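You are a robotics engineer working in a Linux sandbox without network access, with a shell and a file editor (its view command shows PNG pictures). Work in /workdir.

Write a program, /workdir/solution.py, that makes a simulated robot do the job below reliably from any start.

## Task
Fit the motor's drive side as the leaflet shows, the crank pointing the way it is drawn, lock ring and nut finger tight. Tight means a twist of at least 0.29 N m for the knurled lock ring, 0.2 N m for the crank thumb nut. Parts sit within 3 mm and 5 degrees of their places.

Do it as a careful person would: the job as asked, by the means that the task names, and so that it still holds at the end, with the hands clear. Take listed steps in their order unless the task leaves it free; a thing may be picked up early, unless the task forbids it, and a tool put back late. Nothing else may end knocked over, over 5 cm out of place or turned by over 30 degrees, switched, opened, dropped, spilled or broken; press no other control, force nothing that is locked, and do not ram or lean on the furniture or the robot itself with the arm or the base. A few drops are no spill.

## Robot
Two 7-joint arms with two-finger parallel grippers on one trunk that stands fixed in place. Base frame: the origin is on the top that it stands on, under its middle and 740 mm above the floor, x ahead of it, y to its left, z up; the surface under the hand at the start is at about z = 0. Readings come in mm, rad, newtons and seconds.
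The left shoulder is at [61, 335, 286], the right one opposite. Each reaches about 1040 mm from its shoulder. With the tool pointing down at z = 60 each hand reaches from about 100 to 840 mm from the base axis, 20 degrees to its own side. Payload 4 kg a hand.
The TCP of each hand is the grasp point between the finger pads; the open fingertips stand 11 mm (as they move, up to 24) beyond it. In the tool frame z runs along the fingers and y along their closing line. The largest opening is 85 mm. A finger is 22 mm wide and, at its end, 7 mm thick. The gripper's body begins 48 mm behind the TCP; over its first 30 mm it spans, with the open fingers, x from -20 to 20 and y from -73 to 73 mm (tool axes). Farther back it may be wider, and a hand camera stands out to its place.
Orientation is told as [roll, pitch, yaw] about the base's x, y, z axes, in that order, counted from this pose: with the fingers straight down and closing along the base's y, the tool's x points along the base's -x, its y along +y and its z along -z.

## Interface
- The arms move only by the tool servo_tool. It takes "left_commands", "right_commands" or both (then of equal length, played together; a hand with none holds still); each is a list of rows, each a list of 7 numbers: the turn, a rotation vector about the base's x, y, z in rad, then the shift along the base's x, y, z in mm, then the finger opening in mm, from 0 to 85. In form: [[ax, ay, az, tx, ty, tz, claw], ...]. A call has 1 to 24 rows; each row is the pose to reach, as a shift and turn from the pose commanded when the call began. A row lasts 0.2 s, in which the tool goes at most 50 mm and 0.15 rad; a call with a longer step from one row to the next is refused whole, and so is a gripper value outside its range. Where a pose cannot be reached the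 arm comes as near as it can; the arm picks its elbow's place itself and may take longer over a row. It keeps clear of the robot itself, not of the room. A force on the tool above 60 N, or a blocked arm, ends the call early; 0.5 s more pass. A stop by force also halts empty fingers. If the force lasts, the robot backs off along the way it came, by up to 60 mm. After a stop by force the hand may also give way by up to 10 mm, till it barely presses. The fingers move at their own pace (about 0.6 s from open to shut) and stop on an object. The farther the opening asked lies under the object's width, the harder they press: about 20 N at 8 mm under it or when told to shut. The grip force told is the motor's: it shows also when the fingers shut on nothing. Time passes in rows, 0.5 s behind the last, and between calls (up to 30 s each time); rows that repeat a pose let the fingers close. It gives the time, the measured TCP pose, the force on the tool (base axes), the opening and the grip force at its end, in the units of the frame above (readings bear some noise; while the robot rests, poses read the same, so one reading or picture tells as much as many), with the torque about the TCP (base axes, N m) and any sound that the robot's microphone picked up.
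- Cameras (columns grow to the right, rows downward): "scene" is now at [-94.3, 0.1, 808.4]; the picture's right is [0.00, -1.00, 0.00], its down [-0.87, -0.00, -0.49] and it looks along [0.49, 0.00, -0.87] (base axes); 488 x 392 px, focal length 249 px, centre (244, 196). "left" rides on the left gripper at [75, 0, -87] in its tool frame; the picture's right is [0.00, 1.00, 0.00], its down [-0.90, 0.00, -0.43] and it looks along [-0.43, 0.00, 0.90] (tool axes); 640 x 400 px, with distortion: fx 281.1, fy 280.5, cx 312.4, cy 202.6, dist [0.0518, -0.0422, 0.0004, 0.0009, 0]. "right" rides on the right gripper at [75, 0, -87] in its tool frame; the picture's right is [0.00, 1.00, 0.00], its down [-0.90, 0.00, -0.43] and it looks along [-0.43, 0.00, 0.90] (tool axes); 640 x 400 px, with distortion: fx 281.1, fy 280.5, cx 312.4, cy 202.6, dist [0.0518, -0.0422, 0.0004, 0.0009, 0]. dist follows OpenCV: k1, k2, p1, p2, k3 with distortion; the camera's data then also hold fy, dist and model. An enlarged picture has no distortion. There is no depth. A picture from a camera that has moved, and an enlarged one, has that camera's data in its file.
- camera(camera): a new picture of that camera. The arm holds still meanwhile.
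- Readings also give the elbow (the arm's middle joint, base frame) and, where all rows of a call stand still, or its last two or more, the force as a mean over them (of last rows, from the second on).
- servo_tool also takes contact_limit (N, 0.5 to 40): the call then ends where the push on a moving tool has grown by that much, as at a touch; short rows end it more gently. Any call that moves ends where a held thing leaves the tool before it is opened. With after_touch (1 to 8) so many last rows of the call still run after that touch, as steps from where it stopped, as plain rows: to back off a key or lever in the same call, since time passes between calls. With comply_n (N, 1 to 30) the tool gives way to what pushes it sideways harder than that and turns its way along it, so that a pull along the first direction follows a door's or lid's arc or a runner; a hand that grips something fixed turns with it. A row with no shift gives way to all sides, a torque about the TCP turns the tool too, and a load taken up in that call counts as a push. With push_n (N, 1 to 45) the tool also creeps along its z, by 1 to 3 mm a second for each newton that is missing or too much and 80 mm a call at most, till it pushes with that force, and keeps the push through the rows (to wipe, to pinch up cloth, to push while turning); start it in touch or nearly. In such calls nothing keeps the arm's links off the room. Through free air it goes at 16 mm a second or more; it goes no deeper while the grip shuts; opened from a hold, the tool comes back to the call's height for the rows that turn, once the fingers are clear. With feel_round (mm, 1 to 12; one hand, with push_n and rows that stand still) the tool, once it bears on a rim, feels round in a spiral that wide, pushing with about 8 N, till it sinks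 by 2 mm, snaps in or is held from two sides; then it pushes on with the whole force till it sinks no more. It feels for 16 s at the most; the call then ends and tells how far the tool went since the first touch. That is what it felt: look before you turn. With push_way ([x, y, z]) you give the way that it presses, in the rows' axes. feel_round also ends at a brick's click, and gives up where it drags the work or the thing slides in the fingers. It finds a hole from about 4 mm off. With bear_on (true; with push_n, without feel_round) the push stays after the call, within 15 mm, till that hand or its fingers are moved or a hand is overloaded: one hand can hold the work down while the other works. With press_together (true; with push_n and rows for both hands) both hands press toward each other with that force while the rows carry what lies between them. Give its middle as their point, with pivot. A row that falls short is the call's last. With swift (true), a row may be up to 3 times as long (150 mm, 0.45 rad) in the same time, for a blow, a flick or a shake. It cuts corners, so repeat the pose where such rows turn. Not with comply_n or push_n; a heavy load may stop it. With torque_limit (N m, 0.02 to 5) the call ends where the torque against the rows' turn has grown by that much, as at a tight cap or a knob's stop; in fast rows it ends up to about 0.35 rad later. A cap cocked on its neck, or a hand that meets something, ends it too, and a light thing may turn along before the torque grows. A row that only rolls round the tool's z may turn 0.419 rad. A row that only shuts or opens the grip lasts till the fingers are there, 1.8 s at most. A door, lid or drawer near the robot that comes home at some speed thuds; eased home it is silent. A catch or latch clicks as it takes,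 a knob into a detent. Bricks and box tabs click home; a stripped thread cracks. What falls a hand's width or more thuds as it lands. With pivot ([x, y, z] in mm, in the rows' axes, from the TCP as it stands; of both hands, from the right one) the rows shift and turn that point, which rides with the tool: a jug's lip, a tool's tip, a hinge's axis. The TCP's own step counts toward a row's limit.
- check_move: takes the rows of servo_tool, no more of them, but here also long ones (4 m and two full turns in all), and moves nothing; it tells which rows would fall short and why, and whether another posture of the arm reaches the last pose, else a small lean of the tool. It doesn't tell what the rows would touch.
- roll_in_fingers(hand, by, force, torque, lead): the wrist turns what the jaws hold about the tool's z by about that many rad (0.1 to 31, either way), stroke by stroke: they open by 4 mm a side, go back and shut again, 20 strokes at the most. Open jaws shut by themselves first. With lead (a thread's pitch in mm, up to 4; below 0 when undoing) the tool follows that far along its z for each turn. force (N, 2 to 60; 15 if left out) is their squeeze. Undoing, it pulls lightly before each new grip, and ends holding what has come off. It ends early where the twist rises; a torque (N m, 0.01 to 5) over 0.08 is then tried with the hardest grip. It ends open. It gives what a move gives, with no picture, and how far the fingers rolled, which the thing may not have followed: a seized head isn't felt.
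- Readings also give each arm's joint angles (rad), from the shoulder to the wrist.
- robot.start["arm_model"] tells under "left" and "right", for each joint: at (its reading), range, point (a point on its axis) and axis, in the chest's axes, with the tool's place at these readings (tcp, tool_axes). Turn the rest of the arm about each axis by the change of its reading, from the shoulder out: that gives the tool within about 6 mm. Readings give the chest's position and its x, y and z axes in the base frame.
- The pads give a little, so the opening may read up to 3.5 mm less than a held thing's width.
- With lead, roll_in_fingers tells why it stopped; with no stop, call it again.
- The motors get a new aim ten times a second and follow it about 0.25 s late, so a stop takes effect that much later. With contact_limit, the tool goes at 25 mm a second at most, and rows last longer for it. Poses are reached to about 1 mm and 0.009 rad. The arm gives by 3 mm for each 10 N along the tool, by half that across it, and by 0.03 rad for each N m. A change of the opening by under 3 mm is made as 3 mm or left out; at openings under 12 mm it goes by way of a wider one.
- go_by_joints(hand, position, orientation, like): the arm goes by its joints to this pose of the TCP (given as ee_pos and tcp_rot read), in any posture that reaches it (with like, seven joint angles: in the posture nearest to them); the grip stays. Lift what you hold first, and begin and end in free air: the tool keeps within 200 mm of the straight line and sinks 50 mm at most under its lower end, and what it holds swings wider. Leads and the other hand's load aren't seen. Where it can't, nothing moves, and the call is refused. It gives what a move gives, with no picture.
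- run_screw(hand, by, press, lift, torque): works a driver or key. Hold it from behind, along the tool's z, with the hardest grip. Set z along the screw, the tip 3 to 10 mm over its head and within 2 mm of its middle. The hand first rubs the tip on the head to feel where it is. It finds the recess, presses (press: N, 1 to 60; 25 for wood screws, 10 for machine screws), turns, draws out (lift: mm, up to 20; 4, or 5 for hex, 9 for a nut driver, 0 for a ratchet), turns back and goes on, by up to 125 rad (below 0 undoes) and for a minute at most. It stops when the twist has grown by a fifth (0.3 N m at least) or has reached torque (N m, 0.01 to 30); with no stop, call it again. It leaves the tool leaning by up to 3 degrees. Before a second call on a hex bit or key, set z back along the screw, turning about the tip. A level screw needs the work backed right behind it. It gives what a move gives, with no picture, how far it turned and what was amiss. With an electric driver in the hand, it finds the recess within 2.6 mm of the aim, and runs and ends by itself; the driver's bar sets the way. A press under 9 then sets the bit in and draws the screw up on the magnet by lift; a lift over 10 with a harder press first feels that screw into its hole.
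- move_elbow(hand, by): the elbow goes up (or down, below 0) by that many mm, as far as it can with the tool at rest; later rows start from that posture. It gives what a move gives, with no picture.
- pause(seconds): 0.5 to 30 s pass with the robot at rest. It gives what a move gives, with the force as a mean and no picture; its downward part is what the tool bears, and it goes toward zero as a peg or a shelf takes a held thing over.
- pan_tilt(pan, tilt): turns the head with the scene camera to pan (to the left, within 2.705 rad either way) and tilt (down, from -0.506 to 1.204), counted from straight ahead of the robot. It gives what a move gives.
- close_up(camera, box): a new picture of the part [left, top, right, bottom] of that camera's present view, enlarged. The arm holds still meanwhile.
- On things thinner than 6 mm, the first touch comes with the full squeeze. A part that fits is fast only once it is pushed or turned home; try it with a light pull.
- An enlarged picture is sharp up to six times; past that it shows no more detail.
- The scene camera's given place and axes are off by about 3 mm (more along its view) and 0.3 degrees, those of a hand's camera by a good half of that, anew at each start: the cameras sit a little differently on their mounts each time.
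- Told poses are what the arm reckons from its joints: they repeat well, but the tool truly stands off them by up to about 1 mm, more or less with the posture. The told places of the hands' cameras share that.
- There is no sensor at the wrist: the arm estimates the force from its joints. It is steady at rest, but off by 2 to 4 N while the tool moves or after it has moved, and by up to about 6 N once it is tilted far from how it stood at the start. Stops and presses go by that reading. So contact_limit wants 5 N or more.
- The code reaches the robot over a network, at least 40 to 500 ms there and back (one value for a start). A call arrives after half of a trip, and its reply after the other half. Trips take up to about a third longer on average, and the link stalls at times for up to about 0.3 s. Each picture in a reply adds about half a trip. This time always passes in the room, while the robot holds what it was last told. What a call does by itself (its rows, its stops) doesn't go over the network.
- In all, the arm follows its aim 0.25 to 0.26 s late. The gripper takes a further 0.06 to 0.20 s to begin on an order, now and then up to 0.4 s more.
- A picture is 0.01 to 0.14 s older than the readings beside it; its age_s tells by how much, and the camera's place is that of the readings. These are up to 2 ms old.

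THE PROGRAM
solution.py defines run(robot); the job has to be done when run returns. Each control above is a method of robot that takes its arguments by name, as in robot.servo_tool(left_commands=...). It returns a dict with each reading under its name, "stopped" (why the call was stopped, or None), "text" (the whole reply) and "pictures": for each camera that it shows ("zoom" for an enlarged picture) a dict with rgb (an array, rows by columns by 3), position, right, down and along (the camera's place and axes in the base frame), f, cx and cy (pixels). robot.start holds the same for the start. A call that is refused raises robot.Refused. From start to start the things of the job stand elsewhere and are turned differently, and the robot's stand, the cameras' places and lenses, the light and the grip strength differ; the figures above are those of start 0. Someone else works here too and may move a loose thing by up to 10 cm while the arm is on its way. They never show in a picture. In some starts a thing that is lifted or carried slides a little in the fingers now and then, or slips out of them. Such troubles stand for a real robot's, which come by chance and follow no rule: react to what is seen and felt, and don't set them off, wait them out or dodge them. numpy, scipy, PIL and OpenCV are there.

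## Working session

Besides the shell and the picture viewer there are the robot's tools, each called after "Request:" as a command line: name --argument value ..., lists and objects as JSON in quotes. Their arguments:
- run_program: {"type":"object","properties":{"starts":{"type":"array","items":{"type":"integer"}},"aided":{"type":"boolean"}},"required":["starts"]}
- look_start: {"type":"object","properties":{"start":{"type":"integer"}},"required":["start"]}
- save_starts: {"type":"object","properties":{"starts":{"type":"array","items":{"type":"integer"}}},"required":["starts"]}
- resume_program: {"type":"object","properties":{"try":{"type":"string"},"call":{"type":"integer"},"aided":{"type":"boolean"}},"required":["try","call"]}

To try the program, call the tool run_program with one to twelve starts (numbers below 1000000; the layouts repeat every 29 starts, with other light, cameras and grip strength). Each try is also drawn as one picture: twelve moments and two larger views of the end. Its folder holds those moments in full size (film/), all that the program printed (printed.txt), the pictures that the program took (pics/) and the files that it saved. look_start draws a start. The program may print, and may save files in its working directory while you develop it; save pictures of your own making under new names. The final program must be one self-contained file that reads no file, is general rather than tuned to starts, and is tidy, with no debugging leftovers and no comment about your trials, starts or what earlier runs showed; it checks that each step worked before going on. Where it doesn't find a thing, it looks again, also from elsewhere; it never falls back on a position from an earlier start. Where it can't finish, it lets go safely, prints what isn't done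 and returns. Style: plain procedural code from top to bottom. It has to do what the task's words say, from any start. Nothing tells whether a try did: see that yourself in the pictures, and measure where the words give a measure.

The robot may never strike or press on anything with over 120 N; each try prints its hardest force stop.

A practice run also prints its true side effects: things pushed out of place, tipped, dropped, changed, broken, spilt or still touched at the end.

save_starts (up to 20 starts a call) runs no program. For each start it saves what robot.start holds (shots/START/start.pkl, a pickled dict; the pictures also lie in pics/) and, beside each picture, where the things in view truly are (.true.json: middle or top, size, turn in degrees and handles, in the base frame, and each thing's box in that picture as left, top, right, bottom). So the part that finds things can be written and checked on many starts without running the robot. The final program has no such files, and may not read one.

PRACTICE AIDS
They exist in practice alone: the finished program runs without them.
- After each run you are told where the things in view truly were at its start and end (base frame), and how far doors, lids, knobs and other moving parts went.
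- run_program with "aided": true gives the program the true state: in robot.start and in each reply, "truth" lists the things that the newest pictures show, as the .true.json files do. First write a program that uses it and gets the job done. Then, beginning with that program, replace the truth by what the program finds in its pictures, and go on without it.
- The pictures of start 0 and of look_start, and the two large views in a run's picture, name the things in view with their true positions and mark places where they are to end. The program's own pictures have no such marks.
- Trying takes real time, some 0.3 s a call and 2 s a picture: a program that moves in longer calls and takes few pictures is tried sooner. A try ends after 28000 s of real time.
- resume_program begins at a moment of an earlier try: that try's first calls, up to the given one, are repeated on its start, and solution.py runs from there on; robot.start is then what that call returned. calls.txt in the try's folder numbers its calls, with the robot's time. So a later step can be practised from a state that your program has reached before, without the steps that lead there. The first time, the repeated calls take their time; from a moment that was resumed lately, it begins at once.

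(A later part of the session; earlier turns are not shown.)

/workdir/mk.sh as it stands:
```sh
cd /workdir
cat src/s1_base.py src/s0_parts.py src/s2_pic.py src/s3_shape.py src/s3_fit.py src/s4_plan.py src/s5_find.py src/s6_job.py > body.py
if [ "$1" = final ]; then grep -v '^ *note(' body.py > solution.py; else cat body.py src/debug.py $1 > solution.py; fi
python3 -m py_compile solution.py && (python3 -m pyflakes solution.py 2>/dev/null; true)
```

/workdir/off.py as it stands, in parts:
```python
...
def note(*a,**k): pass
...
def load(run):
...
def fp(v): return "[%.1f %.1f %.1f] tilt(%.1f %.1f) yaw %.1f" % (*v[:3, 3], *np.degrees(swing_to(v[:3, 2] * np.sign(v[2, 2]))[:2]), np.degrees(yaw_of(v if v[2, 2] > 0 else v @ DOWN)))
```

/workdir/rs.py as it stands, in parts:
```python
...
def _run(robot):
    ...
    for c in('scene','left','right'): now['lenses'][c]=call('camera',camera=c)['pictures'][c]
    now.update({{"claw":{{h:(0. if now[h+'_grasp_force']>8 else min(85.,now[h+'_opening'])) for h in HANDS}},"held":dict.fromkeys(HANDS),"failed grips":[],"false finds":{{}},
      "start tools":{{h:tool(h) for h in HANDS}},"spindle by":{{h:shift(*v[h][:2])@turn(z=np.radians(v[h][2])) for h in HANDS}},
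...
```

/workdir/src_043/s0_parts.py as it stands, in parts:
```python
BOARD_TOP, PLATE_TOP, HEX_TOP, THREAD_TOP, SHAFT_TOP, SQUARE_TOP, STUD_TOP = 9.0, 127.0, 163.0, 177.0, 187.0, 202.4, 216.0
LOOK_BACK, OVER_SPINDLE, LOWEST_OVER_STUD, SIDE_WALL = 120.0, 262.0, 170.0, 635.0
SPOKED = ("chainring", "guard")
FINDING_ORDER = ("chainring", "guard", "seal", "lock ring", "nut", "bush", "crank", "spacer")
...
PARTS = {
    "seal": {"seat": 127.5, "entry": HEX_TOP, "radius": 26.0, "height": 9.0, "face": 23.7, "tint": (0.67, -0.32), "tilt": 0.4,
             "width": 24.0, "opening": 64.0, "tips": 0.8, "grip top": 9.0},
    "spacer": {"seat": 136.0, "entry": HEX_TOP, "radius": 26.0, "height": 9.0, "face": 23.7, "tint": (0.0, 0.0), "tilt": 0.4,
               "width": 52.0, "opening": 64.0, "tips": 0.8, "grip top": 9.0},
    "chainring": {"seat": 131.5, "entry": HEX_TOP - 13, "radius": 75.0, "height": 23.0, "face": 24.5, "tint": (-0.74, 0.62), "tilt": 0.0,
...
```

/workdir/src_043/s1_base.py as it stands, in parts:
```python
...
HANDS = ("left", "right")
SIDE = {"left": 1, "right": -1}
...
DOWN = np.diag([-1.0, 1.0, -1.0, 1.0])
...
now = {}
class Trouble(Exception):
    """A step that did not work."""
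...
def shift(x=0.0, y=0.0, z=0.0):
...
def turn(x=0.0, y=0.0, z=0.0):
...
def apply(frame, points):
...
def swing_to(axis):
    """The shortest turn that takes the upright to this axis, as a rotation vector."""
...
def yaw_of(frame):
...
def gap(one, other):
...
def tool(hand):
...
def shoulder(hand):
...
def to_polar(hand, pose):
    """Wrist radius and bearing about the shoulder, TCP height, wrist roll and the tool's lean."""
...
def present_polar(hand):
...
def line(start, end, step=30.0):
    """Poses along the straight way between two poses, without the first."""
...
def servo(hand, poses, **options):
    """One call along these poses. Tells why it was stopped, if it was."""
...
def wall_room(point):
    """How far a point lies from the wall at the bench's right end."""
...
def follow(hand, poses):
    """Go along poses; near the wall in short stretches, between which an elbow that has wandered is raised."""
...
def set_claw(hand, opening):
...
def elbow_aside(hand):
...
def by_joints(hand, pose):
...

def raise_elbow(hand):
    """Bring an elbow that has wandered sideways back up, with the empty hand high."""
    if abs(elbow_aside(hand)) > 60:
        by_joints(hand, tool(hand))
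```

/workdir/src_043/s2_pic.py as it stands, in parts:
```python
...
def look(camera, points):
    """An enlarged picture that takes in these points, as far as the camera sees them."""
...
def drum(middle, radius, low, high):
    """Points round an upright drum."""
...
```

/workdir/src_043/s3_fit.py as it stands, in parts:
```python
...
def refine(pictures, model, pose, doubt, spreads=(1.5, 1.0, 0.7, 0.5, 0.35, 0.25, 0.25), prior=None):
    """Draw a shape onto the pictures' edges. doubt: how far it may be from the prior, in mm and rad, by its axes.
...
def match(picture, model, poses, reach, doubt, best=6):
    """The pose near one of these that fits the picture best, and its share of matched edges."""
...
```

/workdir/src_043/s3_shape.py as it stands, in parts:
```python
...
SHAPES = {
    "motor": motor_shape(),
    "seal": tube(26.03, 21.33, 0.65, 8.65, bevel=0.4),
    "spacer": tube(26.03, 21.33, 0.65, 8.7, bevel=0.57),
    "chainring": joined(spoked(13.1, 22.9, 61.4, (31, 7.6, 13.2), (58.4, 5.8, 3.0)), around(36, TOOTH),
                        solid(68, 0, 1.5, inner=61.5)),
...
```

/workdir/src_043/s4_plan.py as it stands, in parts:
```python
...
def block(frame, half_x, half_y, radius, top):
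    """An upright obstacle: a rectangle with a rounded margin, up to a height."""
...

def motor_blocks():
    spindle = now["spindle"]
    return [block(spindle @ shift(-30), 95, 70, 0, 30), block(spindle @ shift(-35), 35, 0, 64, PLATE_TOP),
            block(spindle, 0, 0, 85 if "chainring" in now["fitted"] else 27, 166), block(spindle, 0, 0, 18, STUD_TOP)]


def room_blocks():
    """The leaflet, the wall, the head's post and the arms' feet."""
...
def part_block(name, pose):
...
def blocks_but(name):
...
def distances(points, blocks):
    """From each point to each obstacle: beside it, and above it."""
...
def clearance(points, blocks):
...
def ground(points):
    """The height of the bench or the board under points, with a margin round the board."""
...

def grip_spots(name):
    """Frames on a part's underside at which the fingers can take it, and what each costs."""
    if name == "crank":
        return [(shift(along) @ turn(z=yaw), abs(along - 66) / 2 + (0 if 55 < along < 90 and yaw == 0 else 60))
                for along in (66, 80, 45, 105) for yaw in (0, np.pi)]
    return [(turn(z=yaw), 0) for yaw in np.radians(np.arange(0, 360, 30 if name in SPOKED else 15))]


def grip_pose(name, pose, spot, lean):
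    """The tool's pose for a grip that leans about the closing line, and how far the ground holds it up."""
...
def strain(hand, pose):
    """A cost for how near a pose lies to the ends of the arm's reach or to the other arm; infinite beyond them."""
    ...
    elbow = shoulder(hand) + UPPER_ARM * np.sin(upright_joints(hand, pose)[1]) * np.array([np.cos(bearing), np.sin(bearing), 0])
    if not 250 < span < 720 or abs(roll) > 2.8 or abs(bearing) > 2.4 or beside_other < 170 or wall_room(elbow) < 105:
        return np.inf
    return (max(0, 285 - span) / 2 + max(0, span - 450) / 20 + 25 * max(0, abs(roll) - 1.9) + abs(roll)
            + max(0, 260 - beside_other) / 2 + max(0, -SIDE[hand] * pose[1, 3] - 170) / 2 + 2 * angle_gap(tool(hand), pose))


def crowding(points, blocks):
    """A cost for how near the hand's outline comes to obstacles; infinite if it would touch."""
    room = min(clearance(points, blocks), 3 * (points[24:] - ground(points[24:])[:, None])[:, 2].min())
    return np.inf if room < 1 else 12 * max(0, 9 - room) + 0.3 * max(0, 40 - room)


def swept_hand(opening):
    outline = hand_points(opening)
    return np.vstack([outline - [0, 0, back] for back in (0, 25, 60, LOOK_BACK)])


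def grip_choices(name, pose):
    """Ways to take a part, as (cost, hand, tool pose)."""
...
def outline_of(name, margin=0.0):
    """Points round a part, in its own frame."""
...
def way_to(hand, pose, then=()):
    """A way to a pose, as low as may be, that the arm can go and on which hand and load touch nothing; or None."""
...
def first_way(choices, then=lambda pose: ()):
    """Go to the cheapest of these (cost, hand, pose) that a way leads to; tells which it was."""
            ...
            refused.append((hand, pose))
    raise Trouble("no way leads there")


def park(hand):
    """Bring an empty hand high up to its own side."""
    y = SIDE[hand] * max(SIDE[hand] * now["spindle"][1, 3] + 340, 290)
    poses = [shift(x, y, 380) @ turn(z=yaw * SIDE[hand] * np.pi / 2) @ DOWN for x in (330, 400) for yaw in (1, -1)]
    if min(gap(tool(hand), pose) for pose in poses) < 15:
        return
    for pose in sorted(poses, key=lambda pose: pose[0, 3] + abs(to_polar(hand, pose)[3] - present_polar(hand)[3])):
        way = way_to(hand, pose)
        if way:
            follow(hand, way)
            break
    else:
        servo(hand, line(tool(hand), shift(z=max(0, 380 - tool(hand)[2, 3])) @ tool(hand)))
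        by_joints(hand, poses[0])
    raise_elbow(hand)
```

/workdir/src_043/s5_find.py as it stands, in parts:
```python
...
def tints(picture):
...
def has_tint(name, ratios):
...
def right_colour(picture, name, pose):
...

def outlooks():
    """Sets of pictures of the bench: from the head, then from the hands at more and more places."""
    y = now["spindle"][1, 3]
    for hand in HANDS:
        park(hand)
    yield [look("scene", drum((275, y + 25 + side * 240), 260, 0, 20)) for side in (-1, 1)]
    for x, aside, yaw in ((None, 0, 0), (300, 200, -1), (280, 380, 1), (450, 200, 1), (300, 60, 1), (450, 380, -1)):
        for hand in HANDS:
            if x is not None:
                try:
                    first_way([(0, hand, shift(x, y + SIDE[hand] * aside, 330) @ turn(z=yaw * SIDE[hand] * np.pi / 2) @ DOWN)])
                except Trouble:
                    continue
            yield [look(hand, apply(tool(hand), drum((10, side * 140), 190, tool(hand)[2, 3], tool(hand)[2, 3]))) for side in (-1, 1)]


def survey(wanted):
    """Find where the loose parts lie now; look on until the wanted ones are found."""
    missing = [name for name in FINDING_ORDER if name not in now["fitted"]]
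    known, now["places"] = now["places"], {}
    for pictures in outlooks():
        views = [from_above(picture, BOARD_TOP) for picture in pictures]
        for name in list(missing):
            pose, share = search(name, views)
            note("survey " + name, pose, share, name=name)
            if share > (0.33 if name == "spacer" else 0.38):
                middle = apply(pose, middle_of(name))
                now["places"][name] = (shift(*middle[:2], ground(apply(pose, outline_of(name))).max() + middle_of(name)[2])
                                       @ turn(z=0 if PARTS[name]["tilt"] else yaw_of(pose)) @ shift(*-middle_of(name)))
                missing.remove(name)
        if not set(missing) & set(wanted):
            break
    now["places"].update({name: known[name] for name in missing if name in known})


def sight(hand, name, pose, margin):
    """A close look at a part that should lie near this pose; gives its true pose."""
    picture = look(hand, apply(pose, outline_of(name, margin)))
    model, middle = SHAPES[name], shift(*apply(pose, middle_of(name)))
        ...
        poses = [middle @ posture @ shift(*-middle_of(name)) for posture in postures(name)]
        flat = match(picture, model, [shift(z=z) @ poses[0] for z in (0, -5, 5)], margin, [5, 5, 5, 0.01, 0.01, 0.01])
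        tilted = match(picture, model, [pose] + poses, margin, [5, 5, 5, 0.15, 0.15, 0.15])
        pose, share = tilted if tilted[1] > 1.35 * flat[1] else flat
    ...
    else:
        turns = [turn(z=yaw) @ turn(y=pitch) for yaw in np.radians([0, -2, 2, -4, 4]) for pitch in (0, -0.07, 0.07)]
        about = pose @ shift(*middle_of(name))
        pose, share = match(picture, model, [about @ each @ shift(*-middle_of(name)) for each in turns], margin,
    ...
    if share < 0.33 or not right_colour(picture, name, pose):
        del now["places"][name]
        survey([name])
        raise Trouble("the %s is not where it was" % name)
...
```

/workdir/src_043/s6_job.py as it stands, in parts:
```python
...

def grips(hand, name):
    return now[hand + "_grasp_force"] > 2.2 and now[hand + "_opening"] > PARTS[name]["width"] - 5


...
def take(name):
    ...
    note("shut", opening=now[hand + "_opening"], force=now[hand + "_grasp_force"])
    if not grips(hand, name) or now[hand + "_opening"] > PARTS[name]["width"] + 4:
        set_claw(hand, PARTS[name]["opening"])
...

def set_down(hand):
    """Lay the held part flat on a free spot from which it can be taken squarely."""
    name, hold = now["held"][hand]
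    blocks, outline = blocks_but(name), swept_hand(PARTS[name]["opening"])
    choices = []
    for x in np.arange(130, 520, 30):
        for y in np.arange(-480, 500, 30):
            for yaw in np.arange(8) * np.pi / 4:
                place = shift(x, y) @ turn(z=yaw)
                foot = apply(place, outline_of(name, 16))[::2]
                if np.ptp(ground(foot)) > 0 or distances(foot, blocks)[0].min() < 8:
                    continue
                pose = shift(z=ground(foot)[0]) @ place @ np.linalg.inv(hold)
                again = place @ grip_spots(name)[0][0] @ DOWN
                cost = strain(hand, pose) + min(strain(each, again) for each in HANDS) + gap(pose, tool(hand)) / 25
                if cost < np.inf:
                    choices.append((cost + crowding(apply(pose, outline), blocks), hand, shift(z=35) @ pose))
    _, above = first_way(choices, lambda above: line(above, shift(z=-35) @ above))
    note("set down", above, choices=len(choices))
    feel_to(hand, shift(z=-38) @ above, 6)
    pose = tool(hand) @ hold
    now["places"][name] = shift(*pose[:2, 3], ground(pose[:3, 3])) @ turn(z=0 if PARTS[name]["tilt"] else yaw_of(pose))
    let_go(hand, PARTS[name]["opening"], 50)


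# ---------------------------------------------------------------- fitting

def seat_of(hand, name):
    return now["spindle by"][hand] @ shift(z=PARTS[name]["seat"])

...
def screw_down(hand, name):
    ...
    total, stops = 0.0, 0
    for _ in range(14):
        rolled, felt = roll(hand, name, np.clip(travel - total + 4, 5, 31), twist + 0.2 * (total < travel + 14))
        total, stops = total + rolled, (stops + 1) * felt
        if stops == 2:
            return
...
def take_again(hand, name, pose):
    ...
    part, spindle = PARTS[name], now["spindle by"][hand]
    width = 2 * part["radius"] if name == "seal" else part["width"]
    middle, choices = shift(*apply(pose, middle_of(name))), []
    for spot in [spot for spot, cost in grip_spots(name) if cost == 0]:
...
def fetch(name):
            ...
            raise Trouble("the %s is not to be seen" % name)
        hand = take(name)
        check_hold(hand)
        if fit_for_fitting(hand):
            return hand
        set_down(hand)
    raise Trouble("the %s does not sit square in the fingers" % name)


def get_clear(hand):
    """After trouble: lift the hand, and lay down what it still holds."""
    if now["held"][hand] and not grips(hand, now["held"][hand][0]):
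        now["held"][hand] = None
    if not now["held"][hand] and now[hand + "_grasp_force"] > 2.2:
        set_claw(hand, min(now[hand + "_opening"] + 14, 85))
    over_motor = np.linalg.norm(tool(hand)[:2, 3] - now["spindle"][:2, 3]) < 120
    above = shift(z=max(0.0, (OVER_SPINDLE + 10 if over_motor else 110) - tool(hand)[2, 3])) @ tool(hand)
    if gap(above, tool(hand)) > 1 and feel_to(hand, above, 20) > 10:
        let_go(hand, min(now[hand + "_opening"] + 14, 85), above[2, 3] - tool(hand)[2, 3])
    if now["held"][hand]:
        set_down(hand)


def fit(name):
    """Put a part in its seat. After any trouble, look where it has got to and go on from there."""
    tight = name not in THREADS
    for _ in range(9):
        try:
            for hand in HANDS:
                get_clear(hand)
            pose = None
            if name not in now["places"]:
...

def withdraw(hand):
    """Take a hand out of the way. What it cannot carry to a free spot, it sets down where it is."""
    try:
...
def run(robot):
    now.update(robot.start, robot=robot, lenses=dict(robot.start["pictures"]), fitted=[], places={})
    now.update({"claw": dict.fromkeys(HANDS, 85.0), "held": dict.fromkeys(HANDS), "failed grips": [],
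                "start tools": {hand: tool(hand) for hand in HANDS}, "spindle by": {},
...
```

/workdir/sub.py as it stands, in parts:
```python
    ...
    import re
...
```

```bash
cd /workdir; cat > ed.py <<'EOF'
from sub import *
func('s4_plan','motor_blocks','''
def motor_blocks():
    spindle = now["spindle"]
    blocks = [block(spindle @ shift(-30), 95, 70, 0, 30), block(spindle @ shift(-35), 35, 0, 64, PLATE_TOP),
              block(spindle, 0, 0, 85 if "chainring" in now["fitted"] else 27, 166), block(spindle, 0, 0, 18, STUD_TOP)]
    return blocks + [part_block("crank", spindle @ shift(z=PARTS["crank"]["seat"]))] * ("crank" in now["fitted"])
''')
func('s4_plan','grip_spots','''
def grip_spots(name):
    """Frames on a part's underside at which the fingers can take it, and what each costs."""
    if name == "crank":
        return [(shift(along) @ turn(z=yaw) @ turn(x=slant),
                 abs(along - 66) / 2 + 100 * abs(slant) + (0 if 55 < along < 90 and yaw == slant == 0 else 60))
                for along in (66, 80, 45, 105, 28, 125) for yaw in (0, np.pi) for slant in (0, -0.17, 0.17, -0.3, 0.3)]
    return [(turn(z=yaw), 0) for yaw in np.radians(np.arange(0, 360, 30 if name in SPOKED else 15))]
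''')
sub('s4_plan','''or wall_room(elbow) < 105:
        return np.inf
    return (max(0, 285 - span) / 2 + max(0, span - 450) / 20 + 25 * max(0, abs(roll) - 1.9) + abs(roll)
''','''or wall_room(elbow) < 135:
        return np.inf
    return (max(0, 285 - span) / 2 + max(0, span - 450) / 20 + 25 * max(0, abs(roll) - 1.9) + abs(roll) + max(0, 190 - wall_room(elbow))
''')
func('s4_plan','crowding','''
def crowding(points, blocks):
    """A cost for how near the hand comes to obstacles; infinite if it meets one before the fingers' last stretch, made by feel."""
    fingers, rest = points[:24], points[24:]
    room = min(clearance(rest, blocks), 3 * (rest[:, 2] - ground(rest)).min())
    if room < 1:
        return np.inf
    room = min(room, clearance(fingers, blocks))
    return 12 * max(0, 9 - room) + 0.3 * max(0, 40 - room)
''')
func('s4_plan','park','''
def park(hand):
    """Bring an empty hand high up to its own side; next to the wall, far enough forward to keep the elbow off it."""
    y = SIDE[hand] * max(SIDE[hand] * now["spindle"][1, 3] + 340, 290)
    spots = [(330, y), (400, y)] if wall_room(shoulder(hand)) > 200 else [(480, y + 100)]
    poses = [shift(*spot, 380) @ turn(z=yaw * SIDE[hand] * np.pi / 2) @ DOWN for spot in spots for yaw in (1, -1)]
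    if min(gap(tool(hand), pose) for pose in poses) < 15:
        return
    for pose in sorted(poses, key=lambda pose: pose[0, 3] + abs(to_polar(hand, pose)[3] - present_polar(hand)[3])):
        way = way_to(hand, pose)
        if way:
            follow(hand, way)
            break
    else:
        servo(hand, line(tool(hand), shift(z=max(0, 380 - tool(hand)[2, 3])) @ tool(hand)))
        by_joints(hand, poses[0])
    raise_elbow(hand)
''')
sub('s4_plan','''    raise Trouble("no way leads there")''','''    note("no way", finite=sum(choice[0] < np.inf for choice in choices), refused=len(refused))
    raise Trouble("no way leads there")''')
func('s1_base','raise_elbow','''
def raise_elbow(hand):
    """Bring an elbow that has wandered sideways back up, with the empty hand high."""
    if abs(elbow_aside(hand)) > (60 if wall_room(now[hand + "_elbow"]) > 170 else 15):
        by_joints(hand, tool(hand))
''')
func('s5_find','search','''
def is_new(name, pose):
    """Whether a find is neither another known thing nor at a place that close looks have shown to be empty."""
    others = [now["spindle"]] + [place for other, place in now["places"].items() if other != name]
    return (min(np.linalg.norm((pose - other)[:2, 3]) for other in others) > 15
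            and sum(other == name and gap(pose, place) < 15 for other, place in now["empty places"]) < 2)


def search(name, views, height, blocks):
    """The likeliest pose of a part at about this height and beside these obstacles, and how well it fits the views."""
    poses = [shift(z=height + PARTS[name]["height"] / 2) @ posture @ shift(*-middle_of(name)) for posture in postures(name)]
    best = None, 0.0
    for view in views:
        coloured = cv2.morphologyEx(has_tint(name, tints(view)).astype(np.uint8), cv2.MORPH_OPEN, np.ones((2, 2)))
        heed = cv2.dilate(coloured & uncovered(view, blocks), np.ones((7, 7)))
        for _, pose in sweep(view, SHAPES[name], poses, heed, 1.3 if PARTS[name]["tilt"] else 1.8)[:6]:
            pose, share = refine([view["source"]], SHAPES[name], pose, [6, 6, 4, 0.1, 0.1, 0.1], (2.5, 2, 1.5, 1, 0.7, 0.5))
            if share > best[1] and is_new(name, pose) and right_colour(view["source"], name, pose):
                best = pose, share
    return best
''')
func('s5_find','outlooks','''
def outlooks():
    """Sets of pictures, and whether they are of the motor's top: from the head, then from the hands at more and more places."""
    spindle_x, spindle_y = now["spindle"][:2, 3]
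    for hand in HANDS:
        park(hand)
    yield [look("scene", drum((275, spindle_y + 25 + side * 240), 260, 0, 20)) for side in (-1, 1)], False
    for hand in HANDS:
        yield look_down(hand, 0), False
    for x, aside, yaw in ((spindle_x, 0, 1), (300, 200, -1), (280, 380, 1), (450, 200, 1), (230, 30, 1), (450, 380, -1)):
        for hand in HANDS:
            pose = shift(x, spindle_y + SIDE[hand] * aside, 330) @ turn(z=yaw * SIDE[hand] * np.pi / 2) @ DOWN
            try:
                first_way([(strain(hand, pose), hand, pose)])
            except Trouble:
                continue
            yield look_down(hand, 0 if aside else PLATE_TOP), not aside
''')
sub('s5_find','def outlooks():','''def look_down(hand, height):
    """Two pictures of what lies under a hand at this height."""
    depth = tool(hand)[2, 3] - height
    return [look(hand, apply(tool(hand), drum((10, side * 0.4 * depth), 0.55 * depth, depth, depth))) for side in (-1, 1)]


def outlooks():''')
func('s5_find','survey','''
def survey(wanted):
    """Find where the loose parts lie now. Look on until the wanted ones are found, later also on top of other things."""
    missing = [name for name in FINDING_ORDER if name not in now["fitted"]]
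    known, now["places"] = now["places"], {}
    for count, (pictures, on_motor) in enumerate(outlooks()):
        height = PLATE_TOP + 20 * ("chainring" in now["fitted"]) if on_motor else BOARD_TOP / 2
        views = [from_above(picture, height + BOARD_TOP / 2) for picture in pictures]
        for name in [name for name in missing if name in wanted or count < 3]:
            blocks = blocks_but(name) if count < 3 else [] if on_motor else motor_blocks() + room_blocks()
            pose, share = search(name, views, height, blocks)
            note("survey " + name, pose, share, name=name, count=count)
            if share > (0.45 if count > 2 else 0.33 if name == "spacer" else 0.38):
                middle = apply(pose, middle_of(name))
                if not on_motor:
                    middle[2] = ground(apply(pose, outline_of(name))).max() + middle_of(name)[2]
                now["places"][name] = shift(*middle) @ turn(z=0 if PARTS[name]["tilt"] else yaw_of(pose)) @ shift(*-middle_of(name))
                missing.remove(name)
        if not set(missing) & set(wanted):
            break
    now["places"].update({name: known[name] for name in missing if name in known})
''')
sub('s5_find','''for z in (0, -5, 5)], margin, [5, 5, 5, 0.01, 0.01, 0.01])
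        tilted = match(picture, model, [pose] + poses, margin, [5, 5, 5, 0.15, 0.15, 0.15])''','''for z in (0, -5, 5, 11, 18)], margin, [5, 5, 5, 0.01, 0.01, 0.01])
        tilted = match(picture, model, [pose] + poses + [shift(z=12) @ each for each in poses], margin, [5, 5, 5, 0.15, 0.15, 0.15])''')
sub('s5_find','''        turns = [turn(z=yaw) @ turn(y=pitch) for yaw in np.radians([0, -2, 2, -4, 4]) for pitch in (0, -0.07, 0.07)]
''','''        turns = [turn(z=yaw) @ turn(slant, pitch) for yaw in np.radians([0, -2, 2, -4, 4])
                 for pitch in (0, -0.07, 0.07, -0.16, 0.16) for slant in (0, -0.16, 0.16)]
''')
sub('s5_find','''        del now["places"][name]
        survey([name])''','''        now["empty places"].append((name, now["places"].pop(name)))
        survey([name])''')
sub('s6_job','''"failed grips": [],''','''"failed grips": [], "empty places": [],''')
sub('s6_job','''now[hand + "_opening"] > PARTS[name]["width"] + 4:''','''now[hand + "_opening"] > round_width(name) + 4:''')
sub('s6_job','''def grips(hand, name):''','''def round_width(name):
    """The width of a part in the fingers while it is not squashed."""
    return 2 * PARTS[name]["radius"] if name == "seal" else PARTS[name]["width"]


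def grips(hand, name):''')
sub('s6_job','''    width = 2 * part["radius"] if name == "seal" else part["width"]
    middle, choices''','''    width = round_width(name)
    middle, choices''')
func('s6_job','set_down','''
def set_down(hand):
    """Lay the held part on a free spot from which it can be taken squarely; from a slight tilt it settles by itself."""
    name, hold = now["held"][hand]
    blocks, outline = blocks_but(name), swept_hand(PARTS[name]["opening"])
    lean = swing_to(-np.linalg.inv(hold)[:3, 2])
    posture = turn(*-lean * max(0.0, 1 - 0.6 / max(np.linalg.norm(lean), 0.6)))
    posture = shift(z=-apply(posture, outline_of(name))[:, 2].min()) @ posture
    choices = []
    for x in np.arange(130, 520, 30):
        for y in np.arange(-480, 500, 30):
            for yaw in np.arange(8) * np.pi / 4:
                place = shift(x, y) @ turn(z=yaw)
                foot = apply(place, outline_of(name, 16))[::2]
                if np.ptp(ground(foot)) > 0 or distances(foot, blocks)[0].min() < 8:
                    continue
                place[2, 3] = ground(foot)[0]
                pose, again = place @ posture @ np.linalg.inv(hold), grip_pose(name, place, grip_spots(name)[0][0], 0.0)[0]
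                cost = strain(hand, pose) + min(strain(each, again) for each in HANDS) + gap(pose, tool(hand)) / 25
                if cost < np.inf:
                    cost += crowding(apply(pose, outline), blocks) + crowding(apply(again, outline), blocks)
                    choices.append((cost, hand, shift(z=35) @ pose))
    _, above = first_way(choices, lambda above: line(above, shift(z=-35) @ above))
    note("set down", above, choices=len(choices))
    feel_to(hand, shift(z=-38) @ above, 6)
    pose = tool(hand) @ hold
    now["places"][name] = shift(*pose[:2, 3], ground(pose[:3, 3])) @ turn(z=0 if PARTS[name]["tilt"] else yaw_of(pose))
    let_go(hand, PARTS[name]["opening"], 50)
''')
sub('s6_job','''        hand = take(name)
        check_hold(hand)
        if fit_for_fitting(hand):
            return hand
''','''        hand = take(name)
        if fit_for_fitting(hand):
            check_hold(hand)
        if fit_for_fitting(hand):
            return hand
''')
func('s6_job','get_clear','''
def get_clear(hand):
    """Lift the hand and lay down what it still holds: on a free spot, or else where it is."""
    if now["held"][hand] and not grips(hand, now["held"][hand][0]):
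        now["held"][hand] = None
    if not now["held"][hand] and now[hand + "_grasp_force"] > 2.2:
        set_claw(hand, min(now[hand + "_opening"] + 14, 85))
    over_motor = np.linalg.norm(tool(hand)[:2, 3] - now["spindle"][:2, 3]) < 120
    above = shift(z=max(0.0, (OVER_SPINDLE + 10 if over_motor else 110) - tool(hand)[2, 3])) @ tool(hand)
    if gap(above, tool(hand)) > 1 and feel_to(hand, above, 20) > 10:
        let_go(hand, min(now[hand + "_opening"] + 14, 85), above[2, 3] - tool(hand)[2, 3])
    if now["held"][hand]:
        try:
            set_down(hand)
        except Trouble:
            height = tool(hand)[2, 3]
            if now["held"][hand] and grips(hand, now["held"][hand][0]):
                feel_to(hand, shift(z=-height) @ tool(hand))
            let_go(hand, min(now[hand + "_opening"] + 14, 85), height - tool(hand)[2, 3])
    if abs(elbow_aside(hand)) > 140:
        park(hand)
''')
func('s6_job','withdraw','')
sub('s6_job','''            withdraw(hand)
''','''            get_clear(hand)
            park(hand)
''')
sub('s6_job','''    for _ in range(9):
        try:
            for hand in HANDS:
                get_clear(hand)''','''    for _ in range(14):
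        try:
            for hand in HANDS:
                get_clear(hand)''')
EOF
python3 ed.py && sh mk.sh && sed -i 's/"false finds":{{}}/"empty places":[]/' rs.py
cat > p1.py <<'EOF'
exec(open('off.py').read())
st=pickle.load(open('shots/0/start.pkl','rb'))
now.update(st); now.update(fitted=[],places={},held=dict.fromkeys(HANDS),claw=dict.fromkeys(HANDS,85.)); now['failed grips']=[]
def show(name,pose,n=5):
    t=time.time(); c=sorted(grip_choices(name,pose),key=lambda c:c[0]); print(name,len([x for x in c if x[0]<np.inf]),'%.1fs'%(time.time()-t))
    for x in c[:n]: print('  %.0f %s %s'%(x[0],x[1],fp(x[2])), fp(np.linalg.inv(x[2])@pose))
now['spindle']=shift(305.6,64)@turn(z=-np.pi/2); now['fitted']=['seal','spacer','chainring','guard','lock ring','bush']
show('crank',shift(183,202,9)@turn(z=np.radians(-94)))
now['spindle']=shift(405,-86)@turn(z=-np.pi/2); now['fitted']+=['crank']
show('nut',shift(280,-136,9))
show('nut',shift(360,-230,9))
now['spindle']=shift(355,-85)@turn(z=-np.pi/2); now['fitted']=[]; now['places']={'crank':shift(225,27,9)@turn(z=np.pi/2)}
show('seal',shift(244,47,9)); show('seal',shift(237,47,25)); show('seal',shift(340,-20,127));
now['places']={}; now['fitted']=['seal','spacer','chainring','guard']; show('lock ring',shift(355,-25,148))
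EOF
python3 p1.py
```

```text
crank 13 0.3s
  202 right [171.1 136.7 39.2] tilt(-1.2 -17.1) yaw -94.0 [66.0 -2.0 31.0] tilt(17.2 -0.0) yaw -0.0
  222 right [172.6 157.6 39.2] tilt(-1.2 -17.1) yaw -94.0 [45.0 -2.0 31.0] tilt(17.2 -0.0) yaw -0.0
  222 right [174.1 138.9 38.2] tilt(-12.7 -8.7) yaw -95.0 [68.3 -0.5 15.7] tilt(9.8 11.9) yaw -1.0
  233 right [175.2 155.0 38.2] tilt(11.4 -10.4) yaw -93.0 [40.3 -0.5 38.7] tilt(9.8 -11.9) yaw 1.0
  234 right [173.1 172.2 40.9] tilt(11.0 -17.7) yaw -92.2 [22.9 -2.0 38.4] tilt(17.3 -11.6) yaw 1.8
nut 51 0.1s
  17 left [280.0 -136.0 35.5] tilt(0.0 -0.0) yaw 45.0 [0.0 0.0 26.5] tilt(0.0 -0.0) yaw 45.0
  19 left [280.0 -136.0 35.5] tilt(0.0 -0.0) yaw 0.0 [0.0 0.0 26.5] tilt(0.0 -0.0) yaw 0.0
  25 right [280.0 -136.0 35.5] tilt(0.0 -0.0) yaw 0.0 [0.0 0.0 26.5] tilt(0.0 -0.0) yaw 0.0
  62 left [280.0 -136.0 35.5] tilt(0.0 -0.0) yaw 30.0 [0.0 0.0 26.5] tilt(0.0 -0.0) yaw 30.0
  64 left [280.0 -136.0 35.5] tilt(0.0 -0.0) yaw 15.0 [0.0 0.0 26.5] tilt(0.0 -0.0) yaw 15.0
nut 18 0.1s
  138 left [353.1 -231.8 38.0] tilt(6.2 -23.2) yaw 15.0 [5.3 0.0 29.4] tilt(0.0 24.0) yaw 15.0
  148 left [351.8 -230.0 37.5] tilt(0.0 -36.0) yaw 0.0 [10.1 0.0 27.9] tilt(0.0 36.0) yaw 0.0
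  148 left [356.9 -230.8 37.3] tilt(3.1 -11.6) yaw 15.0 [2.7 0.0 28.4] tilt(-0.0 12.0) yaw 15.0
  152 left [351.8 -230.0 37.5] tilt(-0.0 -36.0) yaw 180.0 [-10.1 0.0 27.9] tilt(0.0 -36.0) yaw 180.0
  174 left [357.2 -231.6 37.3] tilt(6.0 -10.4) yaw 30.0 [2.7 0.0 28.4] tilt(0.0 12.0) yaw 30.0
seal 98 0.1s
  227 right [244.0 47.0 33.5] tilt(0.0 -0.0) yaw -75.0 [0.0 0.0 24.5] tilt(0.0 -0.0) yaw -75.0
  228 left [244.0 47.0 33.5] tilt(0.0 -0.0) yaw 105.0 [-0.0 0.0 24.5] tilt(0.0 -0.0) yaw 105.0
  239 right [244.0 47.0 33.5] tilt(0.0 -0.0) yaw -15.0 [-0.0 0.0 24.5] tilt(0.0 -0.0) yaw -15.0
  242 right [244.0 47.0 33.5] tilt(0.0 -0.0) yaw 0.0 [0.0 0.0 24.5] tilt(0.0 -0.0) yaw 0.0
  243 left [244.0 47.0 33.5] tilt(0.0 -0.0) yaw 165.0 [0.0 0.0 24.5] tilt(0.0 -0.0) yaw 165.0
seal 111 0.2s
  63 left [237.0 47.0 49.5] tilt(0.0 -0.0) yaw 15.0 [0.0 0.0 24.5] tilt(0.0 -0.0) yaw 15.0
  63 right [237.0 47.0 49.5] tilt(0.0 -0.0) yaw -15.0 [0.0 0.0 24.5] tilt(0.0 -0.0) yaw -15.0
  63 right [237.0 47.0 49.5] tilt(0.0 -0.0) yaw -30.0 [0.0 -0.0 24.5] tilt(0.0 -0.0) yaw -30.0
  64 right [237.0 47.0 49.5] tilt(0.0 -0.0) yaw -45.0 [0.0 -0.0 24.5] tilt(0.0 -0.0) yaw -45.0
  64 right [237.0 47.0 49.5] tilt(0.0 -0.0) yaw -60.0 [0.0 0.0 24.5] tilt(0.0 -0.0) yaw -60.0
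seal 173 0.2s
  42 right [340.0 -20.0 151.5] tilt(0.0 -0.0) yaw -30.0 [0.0 0.0 24.5] tilt(0.0 -0.0) yaw -30.0
  42 right [340.0 -20.0 151.5] tilt(0.0 -0.0) yaw -45.0 [0.0 0.0 24.5] tilt(0.0 -0.0) yaw -45.0
  42 right [340.0 -20.0 151.5] tilt(0.0 -0.0) yaw -60.0 [0.0 0.0 24.5] tilt(0.0 -0.0) yaw -60.0
  42 right [340.0 -20.0 151.5] tilt(0.0 -0.0) yaw -75.0 [0.0 0.0 24.5] tilt(0.0 -0.0) yaw -75.0
  43 right [340.0 -20.0 151.5] tilt(0.0 -0.0) yaw -90.0 [0.0 0.0 24.5] tilt(0.0 -0.0) yaw -90.0
lock ring 238 0.2s
  300 right [355.0 -25.0 170.9] tilt(0.0 -0.0) yaw -30.0 [0.0 0.0 22.9] tilt(0.0 -0.0) yaw -30.0
  300 right [355.0 -25.0 170.9] tilt(0.0 -0.0) yaw -45.0 [0.0 0.0 22.9] tilt(0.0 -0.0) yaw -45.0
  301 right [355.0 -25.0 170.9] tilt(0.0 -0.0) yaw -60.0 [0.0 0.0 22.9] tilt(0.0 -0.0) yaw -60.0
  301 right [355.0 -25.0 170.9] tilt(0.0 -0.0) yaw -75.0 [0.0 0.0 22.9] tilt(0.0 -0.0) yaw -75.0
  301 right [355.0 -25.0 170.9] tilt(0.0 -0.0) yaw -90.0 [0.0 0.0 22.9] tilt(0.0 -0.0) yaw -90.0
```

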